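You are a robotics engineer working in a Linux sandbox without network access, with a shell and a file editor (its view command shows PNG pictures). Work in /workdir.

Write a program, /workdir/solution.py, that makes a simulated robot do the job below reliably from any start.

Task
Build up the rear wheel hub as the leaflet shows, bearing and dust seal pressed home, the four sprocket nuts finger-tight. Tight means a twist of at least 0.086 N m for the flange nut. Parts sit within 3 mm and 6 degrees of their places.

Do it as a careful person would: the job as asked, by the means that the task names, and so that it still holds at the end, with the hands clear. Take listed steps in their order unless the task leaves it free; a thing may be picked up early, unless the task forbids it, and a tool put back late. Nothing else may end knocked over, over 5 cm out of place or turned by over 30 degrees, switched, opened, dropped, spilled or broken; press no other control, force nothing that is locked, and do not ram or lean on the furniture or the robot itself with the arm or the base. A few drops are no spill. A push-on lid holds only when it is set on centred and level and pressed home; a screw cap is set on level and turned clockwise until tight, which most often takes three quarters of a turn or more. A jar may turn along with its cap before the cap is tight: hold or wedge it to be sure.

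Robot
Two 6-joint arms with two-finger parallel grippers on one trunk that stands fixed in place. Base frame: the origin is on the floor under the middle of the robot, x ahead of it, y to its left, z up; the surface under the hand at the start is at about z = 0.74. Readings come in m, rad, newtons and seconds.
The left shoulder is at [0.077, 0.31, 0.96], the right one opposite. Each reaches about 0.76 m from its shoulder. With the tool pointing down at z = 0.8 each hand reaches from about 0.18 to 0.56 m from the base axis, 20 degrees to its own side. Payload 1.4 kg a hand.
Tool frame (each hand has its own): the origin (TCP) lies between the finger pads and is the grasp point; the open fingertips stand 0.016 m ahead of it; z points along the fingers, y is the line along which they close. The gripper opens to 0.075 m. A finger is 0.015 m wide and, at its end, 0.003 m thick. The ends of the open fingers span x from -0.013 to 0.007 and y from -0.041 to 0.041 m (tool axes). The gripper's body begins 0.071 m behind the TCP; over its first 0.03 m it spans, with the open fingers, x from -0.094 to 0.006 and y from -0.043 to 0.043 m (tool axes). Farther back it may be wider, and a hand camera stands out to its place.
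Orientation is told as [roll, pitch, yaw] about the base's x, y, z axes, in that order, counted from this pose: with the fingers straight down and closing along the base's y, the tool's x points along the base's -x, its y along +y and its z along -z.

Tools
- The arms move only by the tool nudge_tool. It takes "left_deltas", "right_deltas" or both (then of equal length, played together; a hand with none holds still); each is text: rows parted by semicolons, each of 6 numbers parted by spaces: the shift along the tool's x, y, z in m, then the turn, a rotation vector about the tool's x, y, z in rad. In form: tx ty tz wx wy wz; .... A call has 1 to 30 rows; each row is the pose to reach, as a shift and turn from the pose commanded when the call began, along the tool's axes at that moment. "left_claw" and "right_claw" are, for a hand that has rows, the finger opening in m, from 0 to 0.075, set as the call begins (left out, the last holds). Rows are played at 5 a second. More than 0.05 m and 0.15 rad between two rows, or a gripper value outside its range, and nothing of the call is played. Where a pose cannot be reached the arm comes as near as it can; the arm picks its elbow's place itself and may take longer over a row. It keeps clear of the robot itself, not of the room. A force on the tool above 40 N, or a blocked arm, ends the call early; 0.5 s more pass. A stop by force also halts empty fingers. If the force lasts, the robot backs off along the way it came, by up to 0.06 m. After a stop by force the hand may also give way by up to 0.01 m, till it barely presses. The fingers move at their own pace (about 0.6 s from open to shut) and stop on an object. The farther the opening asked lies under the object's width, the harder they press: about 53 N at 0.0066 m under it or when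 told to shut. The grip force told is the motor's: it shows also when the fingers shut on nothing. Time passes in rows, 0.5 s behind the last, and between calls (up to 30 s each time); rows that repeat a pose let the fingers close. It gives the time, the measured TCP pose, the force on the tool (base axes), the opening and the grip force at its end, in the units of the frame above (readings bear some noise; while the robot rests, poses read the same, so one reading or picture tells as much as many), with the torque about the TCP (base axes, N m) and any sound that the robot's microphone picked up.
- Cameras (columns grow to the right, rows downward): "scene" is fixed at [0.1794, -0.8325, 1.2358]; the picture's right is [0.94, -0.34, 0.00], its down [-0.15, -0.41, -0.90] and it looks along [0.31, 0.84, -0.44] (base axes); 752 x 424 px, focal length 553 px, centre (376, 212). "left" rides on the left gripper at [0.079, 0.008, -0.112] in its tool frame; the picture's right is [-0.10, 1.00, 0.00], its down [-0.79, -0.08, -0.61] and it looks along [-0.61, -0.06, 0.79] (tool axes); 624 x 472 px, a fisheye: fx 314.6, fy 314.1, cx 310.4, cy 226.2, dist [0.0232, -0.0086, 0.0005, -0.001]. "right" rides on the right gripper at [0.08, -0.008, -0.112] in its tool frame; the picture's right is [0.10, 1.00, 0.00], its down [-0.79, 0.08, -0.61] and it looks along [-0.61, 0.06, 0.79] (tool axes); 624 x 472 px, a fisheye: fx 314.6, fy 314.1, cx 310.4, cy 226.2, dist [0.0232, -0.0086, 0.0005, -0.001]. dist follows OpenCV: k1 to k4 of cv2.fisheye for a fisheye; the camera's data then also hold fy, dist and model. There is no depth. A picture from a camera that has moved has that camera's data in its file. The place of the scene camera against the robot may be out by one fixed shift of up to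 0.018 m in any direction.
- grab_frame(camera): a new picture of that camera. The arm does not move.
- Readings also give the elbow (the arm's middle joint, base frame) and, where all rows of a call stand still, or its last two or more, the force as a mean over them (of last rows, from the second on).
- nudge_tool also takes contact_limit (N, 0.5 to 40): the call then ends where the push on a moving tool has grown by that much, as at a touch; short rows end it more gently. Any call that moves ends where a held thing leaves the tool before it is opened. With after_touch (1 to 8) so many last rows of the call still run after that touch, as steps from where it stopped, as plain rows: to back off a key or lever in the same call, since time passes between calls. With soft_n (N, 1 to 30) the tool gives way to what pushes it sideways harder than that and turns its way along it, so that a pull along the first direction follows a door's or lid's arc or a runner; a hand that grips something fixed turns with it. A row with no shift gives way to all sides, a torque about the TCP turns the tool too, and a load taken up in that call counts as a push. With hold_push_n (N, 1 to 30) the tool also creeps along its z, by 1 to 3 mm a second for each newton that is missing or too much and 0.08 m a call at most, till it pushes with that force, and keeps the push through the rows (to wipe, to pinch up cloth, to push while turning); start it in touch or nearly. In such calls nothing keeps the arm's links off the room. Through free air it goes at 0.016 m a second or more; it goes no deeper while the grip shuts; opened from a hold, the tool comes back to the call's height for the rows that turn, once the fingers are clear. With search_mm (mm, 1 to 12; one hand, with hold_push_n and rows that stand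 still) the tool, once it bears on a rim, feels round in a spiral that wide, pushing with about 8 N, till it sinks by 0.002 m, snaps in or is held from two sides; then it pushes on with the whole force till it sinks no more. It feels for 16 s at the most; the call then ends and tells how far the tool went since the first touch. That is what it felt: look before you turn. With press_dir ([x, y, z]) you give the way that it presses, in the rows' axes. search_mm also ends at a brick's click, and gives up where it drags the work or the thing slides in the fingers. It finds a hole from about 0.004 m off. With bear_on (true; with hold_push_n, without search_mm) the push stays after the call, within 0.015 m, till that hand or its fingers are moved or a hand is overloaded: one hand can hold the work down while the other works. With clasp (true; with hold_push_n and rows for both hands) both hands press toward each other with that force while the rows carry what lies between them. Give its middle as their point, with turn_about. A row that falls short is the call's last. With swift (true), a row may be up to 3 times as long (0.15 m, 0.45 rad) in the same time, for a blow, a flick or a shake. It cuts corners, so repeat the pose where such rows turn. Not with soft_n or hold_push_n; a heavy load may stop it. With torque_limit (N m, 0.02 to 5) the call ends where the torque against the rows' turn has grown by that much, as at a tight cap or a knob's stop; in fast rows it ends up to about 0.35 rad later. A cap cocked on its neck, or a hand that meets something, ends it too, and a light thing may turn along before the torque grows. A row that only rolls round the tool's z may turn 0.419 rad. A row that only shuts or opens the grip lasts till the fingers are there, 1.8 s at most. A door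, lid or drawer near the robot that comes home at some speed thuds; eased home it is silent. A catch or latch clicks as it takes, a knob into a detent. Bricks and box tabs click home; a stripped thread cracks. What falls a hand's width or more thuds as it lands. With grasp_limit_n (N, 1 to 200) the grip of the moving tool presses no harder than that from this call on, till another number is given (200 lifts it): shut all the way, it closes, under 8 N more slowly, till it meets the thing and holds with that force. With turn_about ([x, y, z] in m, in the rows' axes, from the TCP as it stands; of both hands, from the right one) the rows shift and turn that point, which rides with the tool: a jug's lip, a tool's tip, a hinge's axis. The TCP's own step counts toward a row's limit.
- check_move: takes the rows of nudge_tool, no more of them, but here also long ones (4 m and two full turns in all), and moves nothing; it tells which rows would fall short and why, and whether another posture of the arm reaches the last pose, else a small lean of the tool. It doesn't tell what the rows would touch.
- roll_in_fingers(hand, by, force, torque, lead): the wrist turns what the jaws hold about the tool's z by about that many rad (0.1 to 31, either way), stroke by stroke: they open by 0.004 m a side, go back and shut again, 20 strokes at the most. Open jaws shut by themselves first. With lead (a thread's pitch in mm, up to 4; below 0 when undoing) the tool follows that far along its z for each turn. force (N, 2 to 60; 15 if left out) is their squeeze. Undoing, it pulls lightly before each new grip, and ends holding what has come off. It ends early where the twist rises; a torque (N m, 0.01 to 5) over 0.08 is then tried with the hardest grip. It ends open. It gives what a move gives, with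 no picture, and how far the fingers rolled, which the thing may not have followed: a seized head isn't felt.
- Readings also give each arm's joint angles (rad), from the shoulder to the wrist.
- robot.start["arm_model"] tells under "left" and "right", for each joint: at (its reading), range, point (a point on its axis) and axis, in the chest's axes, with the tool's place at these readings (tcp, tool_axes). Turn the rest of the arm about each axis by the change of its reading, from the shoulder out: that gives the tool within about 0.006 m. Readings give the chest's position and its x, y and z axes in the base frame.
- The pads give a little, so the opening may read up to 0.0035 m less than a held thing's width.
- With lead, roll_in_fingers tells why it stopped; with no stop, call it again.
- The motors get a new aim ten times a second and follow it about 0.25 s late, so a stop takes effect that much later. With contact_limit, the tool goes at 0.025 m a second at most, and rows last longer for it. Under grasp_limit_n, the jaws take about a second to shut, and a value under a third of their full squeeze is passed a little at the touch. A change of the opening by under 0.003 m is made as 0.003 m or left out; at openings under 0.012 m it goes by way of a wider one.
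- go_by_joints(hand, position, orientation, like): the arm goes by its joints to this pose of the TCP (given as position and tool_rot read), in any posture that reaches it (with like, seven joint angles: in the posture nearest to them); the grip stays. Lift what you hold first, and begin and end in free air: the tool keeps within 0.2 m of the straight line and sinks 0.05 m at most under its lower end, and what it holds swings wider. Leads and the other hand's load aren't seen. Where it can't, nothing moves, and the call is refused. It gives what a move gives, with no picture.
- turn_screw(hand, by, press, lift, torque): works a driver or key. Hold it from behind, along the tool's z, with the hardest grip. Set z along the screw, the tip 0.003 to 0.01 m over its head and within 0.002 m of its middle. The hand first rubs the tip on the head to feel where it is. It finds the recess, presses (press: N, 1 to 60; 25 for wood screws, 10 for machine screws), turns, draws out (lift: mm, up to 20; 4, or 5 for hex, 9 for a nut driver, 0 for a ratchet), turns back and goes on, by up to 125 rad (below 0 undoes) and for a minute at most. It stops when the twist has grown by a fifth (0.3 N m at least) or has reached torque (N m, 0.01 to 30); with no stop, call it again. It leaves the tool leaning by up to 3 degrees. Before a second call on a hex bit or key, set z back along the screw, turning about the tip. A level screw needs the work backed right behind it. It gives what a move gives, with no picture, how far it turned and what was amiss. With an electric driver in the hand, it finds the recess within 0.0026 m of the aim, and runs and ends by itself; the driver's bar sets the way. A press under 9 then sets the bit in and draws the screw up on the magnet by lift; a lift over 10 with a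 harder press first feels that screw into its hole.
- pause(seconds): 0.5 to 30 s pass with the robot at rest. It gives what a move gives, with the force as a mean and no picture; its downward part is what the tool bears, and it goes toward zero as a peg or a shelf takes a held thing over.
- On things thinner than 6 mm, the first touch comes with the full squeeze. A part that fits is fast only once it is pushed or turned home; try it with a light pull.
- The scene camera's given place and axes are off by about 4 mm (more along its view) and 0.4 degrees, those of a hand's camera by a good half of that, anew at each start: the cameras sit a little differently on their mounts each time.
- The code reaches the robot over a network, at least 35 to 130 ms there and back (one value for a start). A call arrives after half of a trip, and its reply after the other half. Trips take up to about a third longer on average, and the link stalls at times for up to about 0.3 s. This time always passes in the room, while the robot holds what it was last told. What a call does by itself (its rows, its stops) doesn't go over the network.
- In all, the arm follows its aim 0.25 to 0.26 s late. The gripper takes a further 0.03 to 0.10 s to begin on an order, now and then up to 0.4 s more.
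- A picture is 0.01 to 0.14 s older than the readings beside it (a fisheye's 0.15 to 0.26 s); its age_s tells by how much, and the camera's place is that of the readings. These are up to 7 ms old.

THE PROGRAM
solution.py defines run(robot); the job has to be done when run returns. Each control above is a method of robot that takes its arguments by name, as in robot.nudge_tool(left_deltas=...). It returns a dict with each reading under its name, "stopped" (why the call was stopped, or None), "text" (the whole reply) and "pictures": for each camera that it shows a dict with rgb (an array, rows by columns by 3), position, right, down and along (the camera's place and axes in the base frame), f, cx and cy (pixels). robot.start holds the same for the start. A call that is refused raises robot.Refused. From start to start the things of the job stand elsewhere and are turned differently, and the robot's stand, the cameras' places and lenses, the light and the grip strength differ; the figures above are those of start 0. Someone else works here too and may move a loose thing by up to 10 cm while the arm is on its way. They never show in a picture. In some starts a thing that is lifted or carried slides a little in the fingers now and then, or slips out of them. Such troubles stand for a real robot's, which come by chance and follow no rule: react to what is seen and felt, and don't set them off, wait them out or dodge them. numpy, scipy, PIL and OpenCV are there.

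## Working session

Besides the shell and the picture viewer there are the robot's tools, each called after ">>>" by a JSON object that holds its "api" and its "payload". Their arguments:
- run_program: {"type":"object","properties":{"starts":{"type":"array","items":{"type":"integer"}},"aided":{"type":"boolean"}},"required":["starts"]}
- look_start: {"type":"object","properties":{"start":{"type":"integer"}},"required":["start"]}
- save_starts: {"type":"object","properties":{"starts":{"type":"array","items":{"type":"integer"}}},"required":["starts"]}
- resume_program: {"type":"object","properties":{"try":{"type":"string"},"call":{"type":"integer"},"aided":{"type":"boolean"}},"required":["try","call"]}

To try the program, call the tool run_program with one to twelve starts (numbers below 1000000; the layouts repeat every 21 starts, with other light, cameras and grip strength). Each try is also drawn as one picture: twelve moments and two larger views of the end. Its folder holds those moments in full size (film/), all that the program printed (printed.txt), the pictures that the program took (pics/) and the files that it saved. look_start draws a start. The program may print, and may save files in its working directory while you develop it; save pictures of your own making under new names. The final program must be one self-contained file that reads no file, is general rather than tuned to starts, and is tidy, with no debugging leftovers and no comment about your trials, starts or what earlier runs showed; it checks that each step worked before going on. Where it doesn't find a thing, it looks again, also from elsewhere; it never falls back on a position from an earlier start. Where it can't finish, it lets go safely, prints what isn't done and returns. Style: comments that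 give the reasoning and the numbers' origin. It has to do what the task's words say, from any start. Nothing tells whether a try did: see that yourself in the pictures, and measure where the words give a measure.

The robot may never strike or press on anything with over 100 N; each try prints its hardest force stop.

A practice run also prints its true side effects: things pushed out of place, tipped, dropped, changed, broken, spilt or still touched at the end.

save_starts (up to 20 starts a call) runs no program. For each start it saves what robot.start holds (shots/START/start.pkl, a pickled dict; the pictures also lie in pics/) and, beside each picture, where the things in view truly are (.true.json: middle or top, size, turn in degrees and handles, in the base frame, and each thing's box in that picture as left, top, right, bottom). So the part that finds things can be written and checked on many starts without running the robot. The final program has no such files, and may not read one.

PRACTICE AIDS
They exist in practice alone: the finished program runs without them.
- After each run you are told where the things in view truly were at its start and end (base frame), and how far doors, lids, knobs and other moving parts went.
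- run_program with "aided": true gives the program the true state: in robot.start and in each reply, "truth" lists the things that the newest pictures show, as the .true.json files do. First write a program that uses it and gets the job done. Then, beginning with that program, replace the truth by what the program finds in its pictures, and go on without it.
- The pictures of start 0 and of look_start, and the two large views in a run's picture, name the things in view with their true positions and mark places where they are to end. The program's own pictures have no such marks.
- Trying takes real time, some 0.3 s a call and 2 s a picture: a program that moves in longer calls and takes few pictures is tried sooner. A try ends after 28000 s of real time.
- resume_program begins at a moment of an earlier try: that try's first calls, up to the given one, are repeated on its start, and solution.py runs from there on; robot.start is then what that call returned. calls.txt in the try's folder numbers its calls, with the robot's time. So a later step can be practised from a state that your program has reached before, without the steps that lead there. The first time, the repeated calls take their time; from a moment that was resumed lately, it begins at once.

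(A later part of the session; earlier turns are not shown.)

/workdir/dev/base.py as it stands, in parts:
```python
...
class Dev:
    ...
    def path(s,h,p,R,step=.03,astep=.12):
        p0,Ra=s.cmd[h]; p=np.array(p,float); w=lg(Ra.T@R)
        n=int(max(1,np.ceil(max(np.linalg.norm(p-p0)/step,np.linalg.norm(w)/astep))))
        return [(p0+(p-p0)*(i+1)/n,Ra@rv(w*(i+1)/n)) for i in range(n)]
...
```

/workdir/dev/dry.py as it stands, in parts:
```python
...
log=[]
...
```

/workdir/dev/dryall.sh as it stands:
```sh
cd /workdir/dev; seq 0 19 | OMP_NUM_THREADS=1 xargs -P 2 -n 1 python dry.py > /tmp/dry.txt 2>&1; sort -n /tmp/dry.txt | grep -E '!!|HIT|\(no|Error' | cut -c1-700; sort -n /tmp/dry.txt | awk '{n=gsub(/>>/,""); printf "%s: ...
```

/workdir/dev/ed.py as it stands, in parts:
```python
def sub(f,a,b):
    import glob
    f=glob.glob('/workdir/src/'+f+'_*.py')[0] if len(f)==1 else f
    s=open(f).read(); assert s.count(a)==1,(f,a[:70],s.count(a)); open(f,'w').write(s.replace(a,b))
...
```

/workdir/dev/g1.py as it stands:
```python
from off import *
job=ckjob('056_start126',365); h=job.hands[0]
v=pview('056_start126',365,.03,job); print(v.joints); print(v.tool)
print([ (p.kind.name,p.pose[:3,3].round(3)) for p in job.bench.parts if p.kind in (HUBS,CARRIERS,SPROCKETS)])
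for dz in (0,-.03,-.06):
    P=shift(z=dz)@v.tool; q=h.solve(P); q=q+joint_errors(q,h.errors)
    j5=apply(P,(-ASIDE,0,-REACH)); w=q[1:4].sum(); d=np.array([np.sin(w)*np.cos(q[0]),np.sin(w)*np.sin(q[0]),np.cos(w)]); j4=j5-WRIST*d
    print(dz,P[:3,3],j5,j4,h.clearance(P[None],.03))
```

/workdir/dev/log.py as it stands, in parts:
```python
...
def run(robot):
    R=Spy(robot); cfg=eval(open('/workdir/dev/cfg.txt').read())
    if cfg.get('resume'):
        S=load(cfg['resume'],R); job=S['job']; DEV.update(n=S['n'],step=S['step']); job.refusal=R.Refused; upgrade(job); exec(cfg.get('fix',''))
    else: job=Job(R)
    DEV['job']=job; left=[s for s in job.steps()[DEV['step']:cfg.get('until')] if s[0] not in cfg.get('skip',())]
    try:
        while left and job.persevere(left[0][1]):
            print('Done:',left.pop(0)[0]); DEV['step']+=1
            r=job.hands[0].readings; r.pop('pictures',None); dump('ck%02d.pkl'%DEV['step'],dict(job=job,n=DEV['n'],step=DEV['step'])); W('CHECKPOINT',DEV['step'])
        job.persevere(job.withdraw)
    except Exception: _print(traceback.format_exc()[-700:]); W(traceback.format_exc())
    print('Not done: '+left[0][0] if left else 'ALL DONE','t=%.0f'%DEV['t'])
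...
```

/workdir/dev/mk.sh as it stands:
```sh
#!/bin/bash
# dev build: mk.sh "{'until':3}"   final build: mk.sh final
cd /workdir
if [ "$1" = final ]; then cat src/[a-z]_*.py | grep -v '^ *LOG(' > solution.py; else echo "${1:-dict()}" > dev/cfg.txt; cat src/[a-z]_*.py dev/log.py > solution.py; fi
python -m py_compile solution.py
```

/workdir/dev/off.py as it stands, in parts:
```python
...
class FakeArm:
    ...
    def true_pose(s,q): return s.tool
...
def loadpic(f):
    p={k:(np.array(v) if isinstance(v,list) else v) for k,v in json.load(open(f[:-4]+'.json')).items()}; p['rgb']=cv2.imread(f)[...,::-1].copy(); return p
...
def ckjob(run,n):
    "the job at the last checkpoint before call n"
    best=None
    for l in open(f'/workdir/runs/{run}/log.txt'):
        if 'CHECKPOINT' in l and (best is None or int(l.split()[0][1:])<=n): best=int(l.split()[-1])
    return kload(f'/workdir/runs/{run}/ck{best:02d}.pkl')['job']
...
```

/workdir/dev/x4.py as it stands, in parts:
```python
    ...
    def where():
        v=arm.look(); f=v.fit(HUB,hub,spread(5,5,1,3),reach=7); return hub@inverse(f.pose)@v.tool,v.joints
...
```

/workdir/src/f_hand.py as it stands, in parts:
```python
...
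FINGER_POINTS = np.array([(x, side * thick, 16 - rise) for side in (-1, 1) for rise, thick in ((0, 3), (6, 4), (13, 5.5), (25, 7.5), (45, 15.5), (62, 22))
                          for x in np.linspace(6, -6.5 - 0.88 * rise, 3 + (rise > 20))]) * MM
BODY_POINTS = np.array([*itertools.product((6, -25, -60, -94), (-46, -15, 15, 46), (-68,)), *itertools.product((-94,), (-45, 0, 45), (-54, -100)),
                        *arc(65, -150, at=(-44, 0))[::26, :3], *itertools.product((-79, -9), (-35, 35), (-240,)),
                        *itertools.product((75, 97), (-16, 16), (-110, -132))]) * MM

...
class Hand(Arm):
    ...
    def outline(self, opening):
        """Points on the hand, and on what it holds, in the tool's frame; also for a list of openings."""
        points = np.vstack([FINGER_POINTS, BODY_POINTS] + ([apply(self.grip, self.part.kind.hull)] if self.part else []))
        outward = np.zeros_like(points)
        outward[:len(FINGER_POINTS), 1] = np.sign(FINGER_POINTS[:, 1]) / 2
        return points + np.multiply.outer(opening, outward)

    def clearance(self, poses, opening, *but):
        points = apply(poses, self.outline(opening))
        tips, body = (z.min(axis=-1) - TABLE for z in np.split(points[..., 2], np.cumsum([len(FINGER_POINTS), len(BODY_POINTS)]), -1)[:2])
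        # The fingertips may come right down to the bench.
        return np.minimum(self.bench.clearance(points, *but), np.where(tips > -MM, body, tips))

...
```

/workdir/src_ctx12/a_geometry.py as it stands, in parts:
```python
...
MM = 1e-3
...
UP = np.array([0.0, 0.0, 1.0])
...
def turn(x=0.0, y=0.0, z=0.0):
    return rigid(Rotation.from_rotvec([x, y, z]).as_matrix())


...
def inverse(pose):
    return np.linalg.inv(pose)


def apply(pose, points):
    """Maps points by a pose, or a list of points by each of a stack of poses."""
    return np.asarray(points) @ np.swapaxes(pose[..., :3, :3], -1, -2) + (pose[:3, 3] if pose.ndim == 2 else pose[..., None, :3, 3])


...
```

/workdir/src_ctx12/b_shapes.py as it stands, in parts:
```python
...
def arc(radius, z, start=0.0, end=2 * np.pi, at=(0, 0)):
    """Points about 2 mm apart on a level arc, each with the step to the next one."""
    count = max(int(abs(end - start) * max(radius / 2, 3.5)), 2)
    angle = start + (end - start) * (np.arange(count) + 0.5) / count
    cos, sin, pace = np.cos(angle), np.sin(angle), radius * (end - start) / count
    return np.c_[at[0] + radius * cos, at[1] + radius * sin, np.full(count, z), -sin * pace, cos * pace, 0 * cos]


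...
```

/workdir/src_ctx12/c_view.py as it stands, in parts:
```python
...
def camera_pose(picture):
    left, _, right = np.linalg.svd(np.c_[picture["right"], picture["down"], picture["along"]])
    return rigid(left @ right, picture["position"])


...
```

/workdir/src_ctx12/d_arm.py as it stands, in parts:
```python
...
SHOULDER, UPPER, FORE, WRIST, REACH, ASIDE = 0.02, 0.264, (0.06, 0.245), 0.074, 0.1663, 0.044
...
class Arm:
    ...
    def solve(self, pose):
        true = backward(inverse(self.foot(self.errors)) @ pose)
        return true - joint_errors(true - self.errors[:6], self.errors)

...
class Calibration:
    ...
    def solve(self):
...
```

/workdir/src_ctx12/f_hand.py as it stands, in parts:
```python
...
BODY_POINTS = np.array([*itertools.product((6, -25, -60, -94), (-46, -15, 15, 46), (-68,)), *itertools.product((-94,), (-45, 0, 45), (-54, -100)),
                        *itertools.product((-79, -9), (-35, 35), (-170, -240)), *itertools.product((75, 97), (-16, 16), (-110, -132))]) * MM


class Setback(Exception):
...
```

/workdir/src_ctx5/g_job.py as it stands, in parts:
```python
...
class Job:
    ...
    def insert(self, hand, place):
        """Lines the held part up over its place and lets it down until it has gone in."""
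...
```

View /workdir/v/m.png

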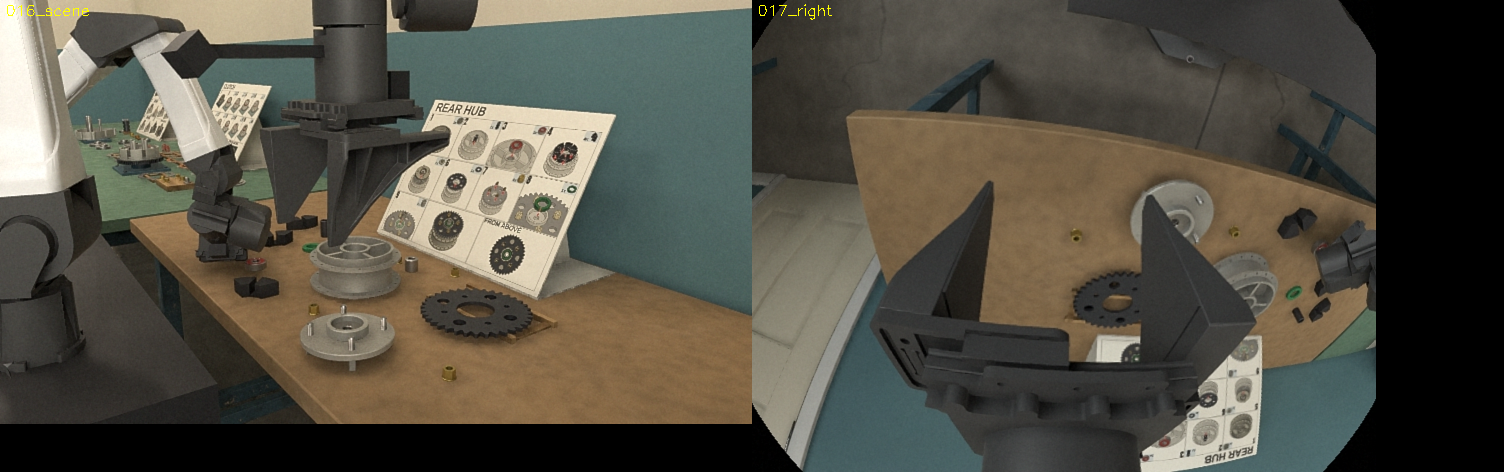

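```bash
cd /workdir; cat > dev/g2.py <<'E'
from off import *
job=ckjob('056_start126',365); h=job.hands[0]
p=loadpic('/workdir/runs/057_start126/pics/016_scene.png'); C=camera_pose(p)
q=np.array([-0.717,0.899,1.868,0.642,-1.012,1.206]); P=h.true_pose(q)
def proj(X):
    c=apply(inverse(C),X); return c[...,:2]/c[...,2:]*p['f']+(p['cx'],p['cy'])
S=5; x0,y0=150,110
im=cv2.resize(p['rgb'][y0:y0+190,x0:x0+170,::-1],None,fx=S,fy=S,interpolation=cv2.INTER_CUBIC); im=np.uint8(255*(im/255)**.6)
for X,col in ((apply(P,h.outline(.03)[:len(FINGER_POINTS)]),(0,255,255)),(apply(P,BODY_POINTS),(0,255,0)),(apply(P,[(-ASIDE,0,-REACH)]),(0,0,255))):
    for u in proj(X): cv2.circle(im,tuple(np.int32((u-(x0,y0)+.5)*S)),4,col,-1)
cv2.imwrite('/workdir/v/m.png',im)
E
cd dev; python g2.py
```

```text
(no output)
```

View /workdir/v/m.png

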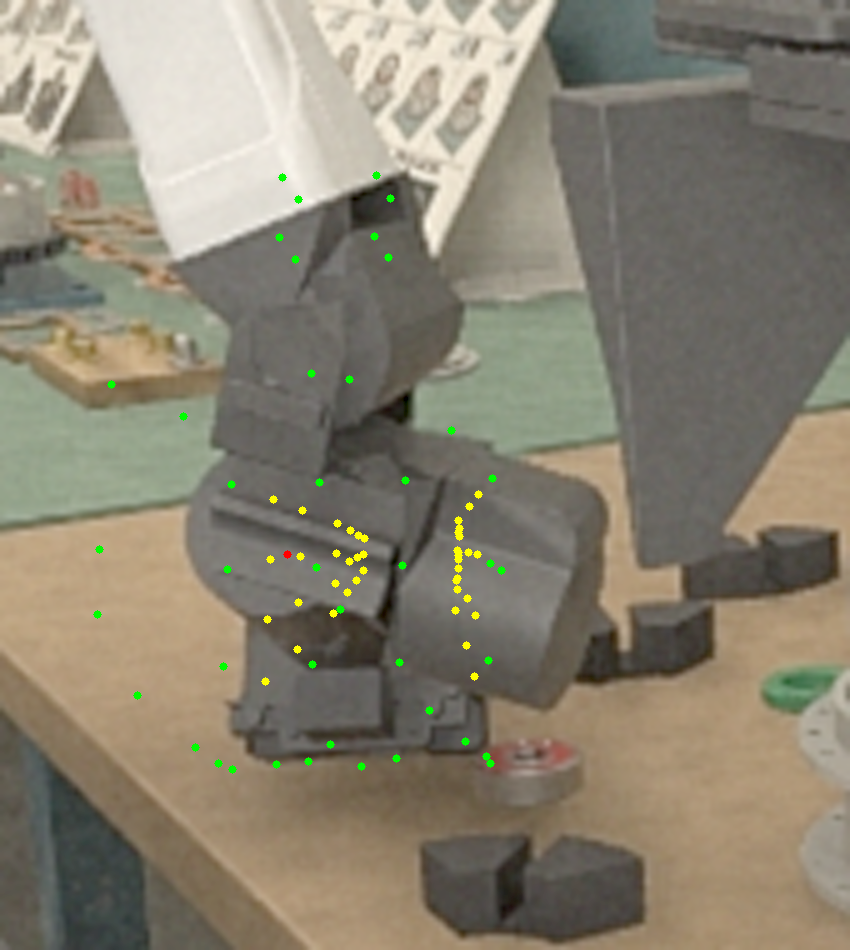

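```bash
cd /workdir; sed -n '/^def apply/,/^$/p;/^def turn/,/^$/p;/^def rigid/,/^$/p' src/a_geometry.py; python - <<'E'
import sys; sys.path.insert(0,'dev')
from ed import *
sub('f','''                        *arc(65, -150, at=(-44, 0))[::26, :3], *itertools.product((-79, -9), (-35, 35), (-240,)),
                        *itertools.product((75, 97), (-16, 16), (-110, -132))]) * MM''',
'''                        *itertools.product((-79, -9), (-35, 35), (-170, -240)), *itertools.product((75, 97), (-16, 16), (-110, -132))]) * MM
# The wrist's motor stands out on the far side, and doesn't roll with the tool. These points count from the wrist.
MOTOR_POINTS = np.array([*itertools.product((-60, -110), (-30, 30), (-30, 35))]) * MM''')
sub('f','''        # The fingertips may come right down to the bench.
        return np.minimum(self.bench.clearance(points, *but), np.where(tips > -MM, body, tips))''','''        unrolled = Rotation.from_rotvec(-self.solve(poses)[..., 5:] * UP).as_matrix()
        motor = apply(poses, MOTOR_POINTS @ np.swapaxes(unrolled, -1, -2) - (ASIDE, 0, REACH))
        # The fingertips may come right down to the bench.
        return np.minimum(self.bench.clearance(np.concatenate([points, motor], -2), *but), np.where(tips > -MM, body, tips))''')
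E
cd dev; python g1.py | tail -3; python - <<'E'
s=open('g2.py').read().replace("(apply(P,BODY_POINTS),(0,255,0))","(apply(P,MOTOR_POINTS@turn(z=-h.solve(P)[5])[:3,:3].T-(ASIDE,0,REACH)),(0,255,0))")
exec(s)
E
```

```text
def rigid(rotation, position=(0, 0, 0)):
    pose = np.eye(4)
    pose[:3, :3], pose[:3, 3] = rotation, position
    return pose

def turn(x=0.0, y=0.0, z=0.0):
    return rigid(Rotation.from_rotvec([x, y, z]).as_matrix())

def apply(pose, points):
    """Maps points by a pose, or a list of points by each of a stack of poses."""
    return np.asarray(points) @ np.swapaxes(pose[..., :3, :3], -1, -2) + (pose[:3, 3] if pose.ndim == 2 else pose[..., None, :3, 3])

0 [0.417 0.205 0.877] [0.328 0.064 0.918] [0.342 0.051 0.989] [0.04]
-0.03 [0.417 0.205 0.847] [0.328 0.064 0.888] [0.342 0.051 0.959] [0.01]
-0.06 [0.417 0.205 0.817] [0.328 0.064 0.858] [0.342 0.051 0.929] [-0.009]
```

View /workdir/v/m.png

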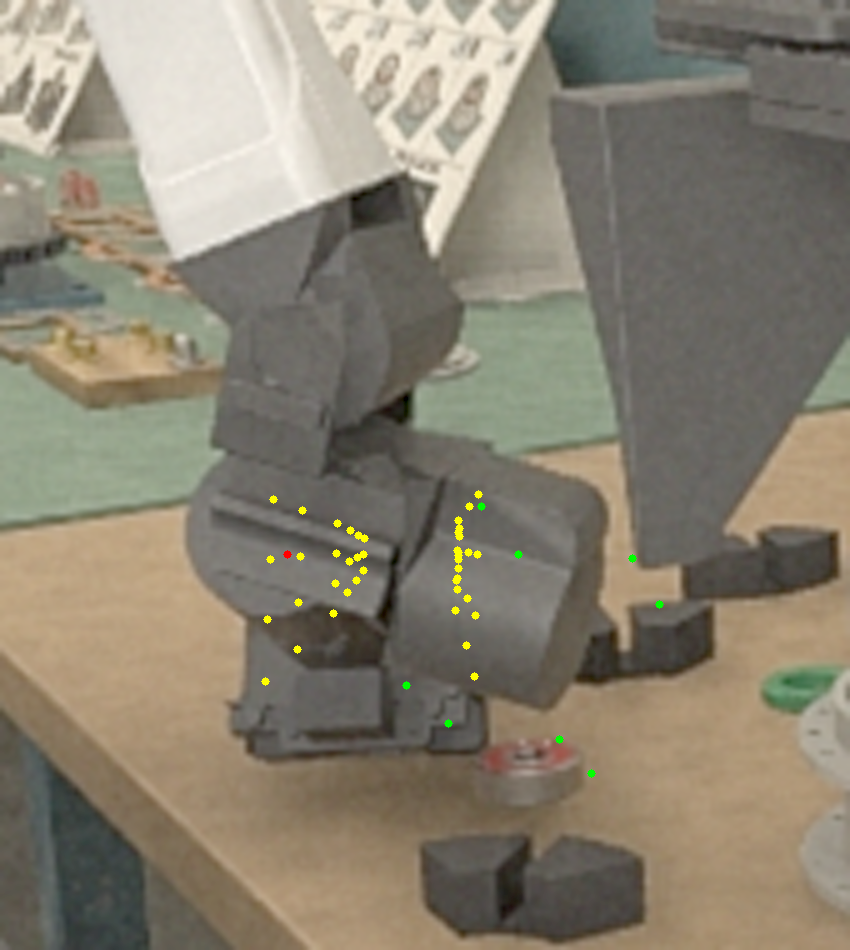

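```bash
cd /workdir; python - <<'E'
s=open('dev/log.py').read()
s=s.replace("eval(open('/workdir/dev/cfg.txt').read())","CFG")
open('dev/log.py','w').write(s)
s=open('dev/mk.sh').read()
s=s.replace('''echo "${1:-dict()}" > dev/cfg.txt; cat src/[a-z]_*.py dev/log.py > solution.py''','''cat src/[a-z]_*.py dev/log.py > solution.py; echo "CFG=${1:-dict()}" >> solution.py''')
open('dev/mk.sh','w').write(s)
E
dev/mk.sh "dict()"; tail -2 solution.py | cut -c1-100; cd dev; time bash dryall.sh; sort -n /tmp/dry.txt | grep -o '^[0-9]* \|spr\.[a-z]([^)]*)' | tr '\n' ' '
```

```text
    DEV['job']=job; g=dict(globals(),job=job,R=R); exec(open('/workdir/dev/'+cfg['exp']).read(),g)
CFG=dict()
3 14s rows 3616 site[ .46 -.18] c8.2 from[.65 .05] >>car.r(.0,.4) ==hub.l(.7,.8) >>tub.l(.0,.7) tub.r(.0,.0) bea.r(.4,.5) >>dam.r(.7,2.2) dam.r(.0,.1) >>dam.l(.4,2.3) dam.r(.0,.4) >>dam.l(.4,2.4) dam.r(.0,.4) >>dam.l(.8,3.5) dam.r(.0,.6) car.r(.0,.1) ==spr.r(.6,2.4) spr.r(.0,.3) nut.r(.0,.1) nut.r(.0,.4) nut.r(.0,.5) HIT-2 HIT-2 HIT-3 raked HIT-3 raked >>nut.l(.7,1.4) nut.r(.0,.1) >>sea.l(.0,1.1) sea.r(.0,.4) >>col.l(.9,1.5) col.r(.0,.0)
13 11s rows 3438 site[ .46 -.2 ] c9.4 from[.67 .03] >>nut.r(.1,.3) >>car.r(.0,.5) ==hub.l(.8,.9) tub.r(.0,.2) >>bea.l(.0,1.0) bea.r(.0,.0) >>dam.l(.0,2.1) dam.r(.4,.4) >>dam.l(.8,2.7) dam.r(.4,.4) >>dam.l(.0,2.1) dam.r(.4,.5) HIT-0 HIT-0 HIT-3 raked >>dam.l(.8,3.5) dam.r(.4,.5) car.r(.0,.1) ==spr.r(.7,2.1) spr.r(.0,.3) nut.r(.0,.1) nut.r(.0,.1) nut.r(.0,.1) nut.r(.0,.5) sea.r(.0,.4) >>col.l(.4,.8) col.r(.0,.0)
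if:0 if:0 /workdir/dev/dry.py:31::0 /workdir/dev/dry.py:31::0 0:4 1:2 2:6 3:9 4:5 5:6 6:7 7:3 8:3 9:3 10:3 11:4 12:4 13:8 14:4 15:1 16:4 17:4 18:4 19:4     0  spr.r(.0,.3) 1  spr.r(.0,.3) 2  spr.r(.5,1.0) spr.r(.0,.3) 3  spr.r(.6,2.4) spr.r(.0,.3) 4  spr.r(.5,1.1) spr.r(.0,.2) 5  spr.r(.6,1.6) spr.r(.0,.3) 6  spr.r(.5,1.8) spr.r(.0,.3) 7  spr.r(.0,.3) 8  spr.r(.0,.3) 9  spr.r(.0,.3) 10  spr.r(.0,.3) 11  spr.r(.0,.3) 12  spr.r(.0,.3) 13  spr.r(.7,2.1) spr.r(.0,.3) 14  spr.r(.0,.3) 15  spr.r(.0,.3) 16  spr.r(.0,.3) 17  spr.r(.0,.3) 18  spr.r(.0,.3) 19  spr.r(.0,.3) 
real	2m24.294s
user	4m6.920s
sys	0m14.657s
```

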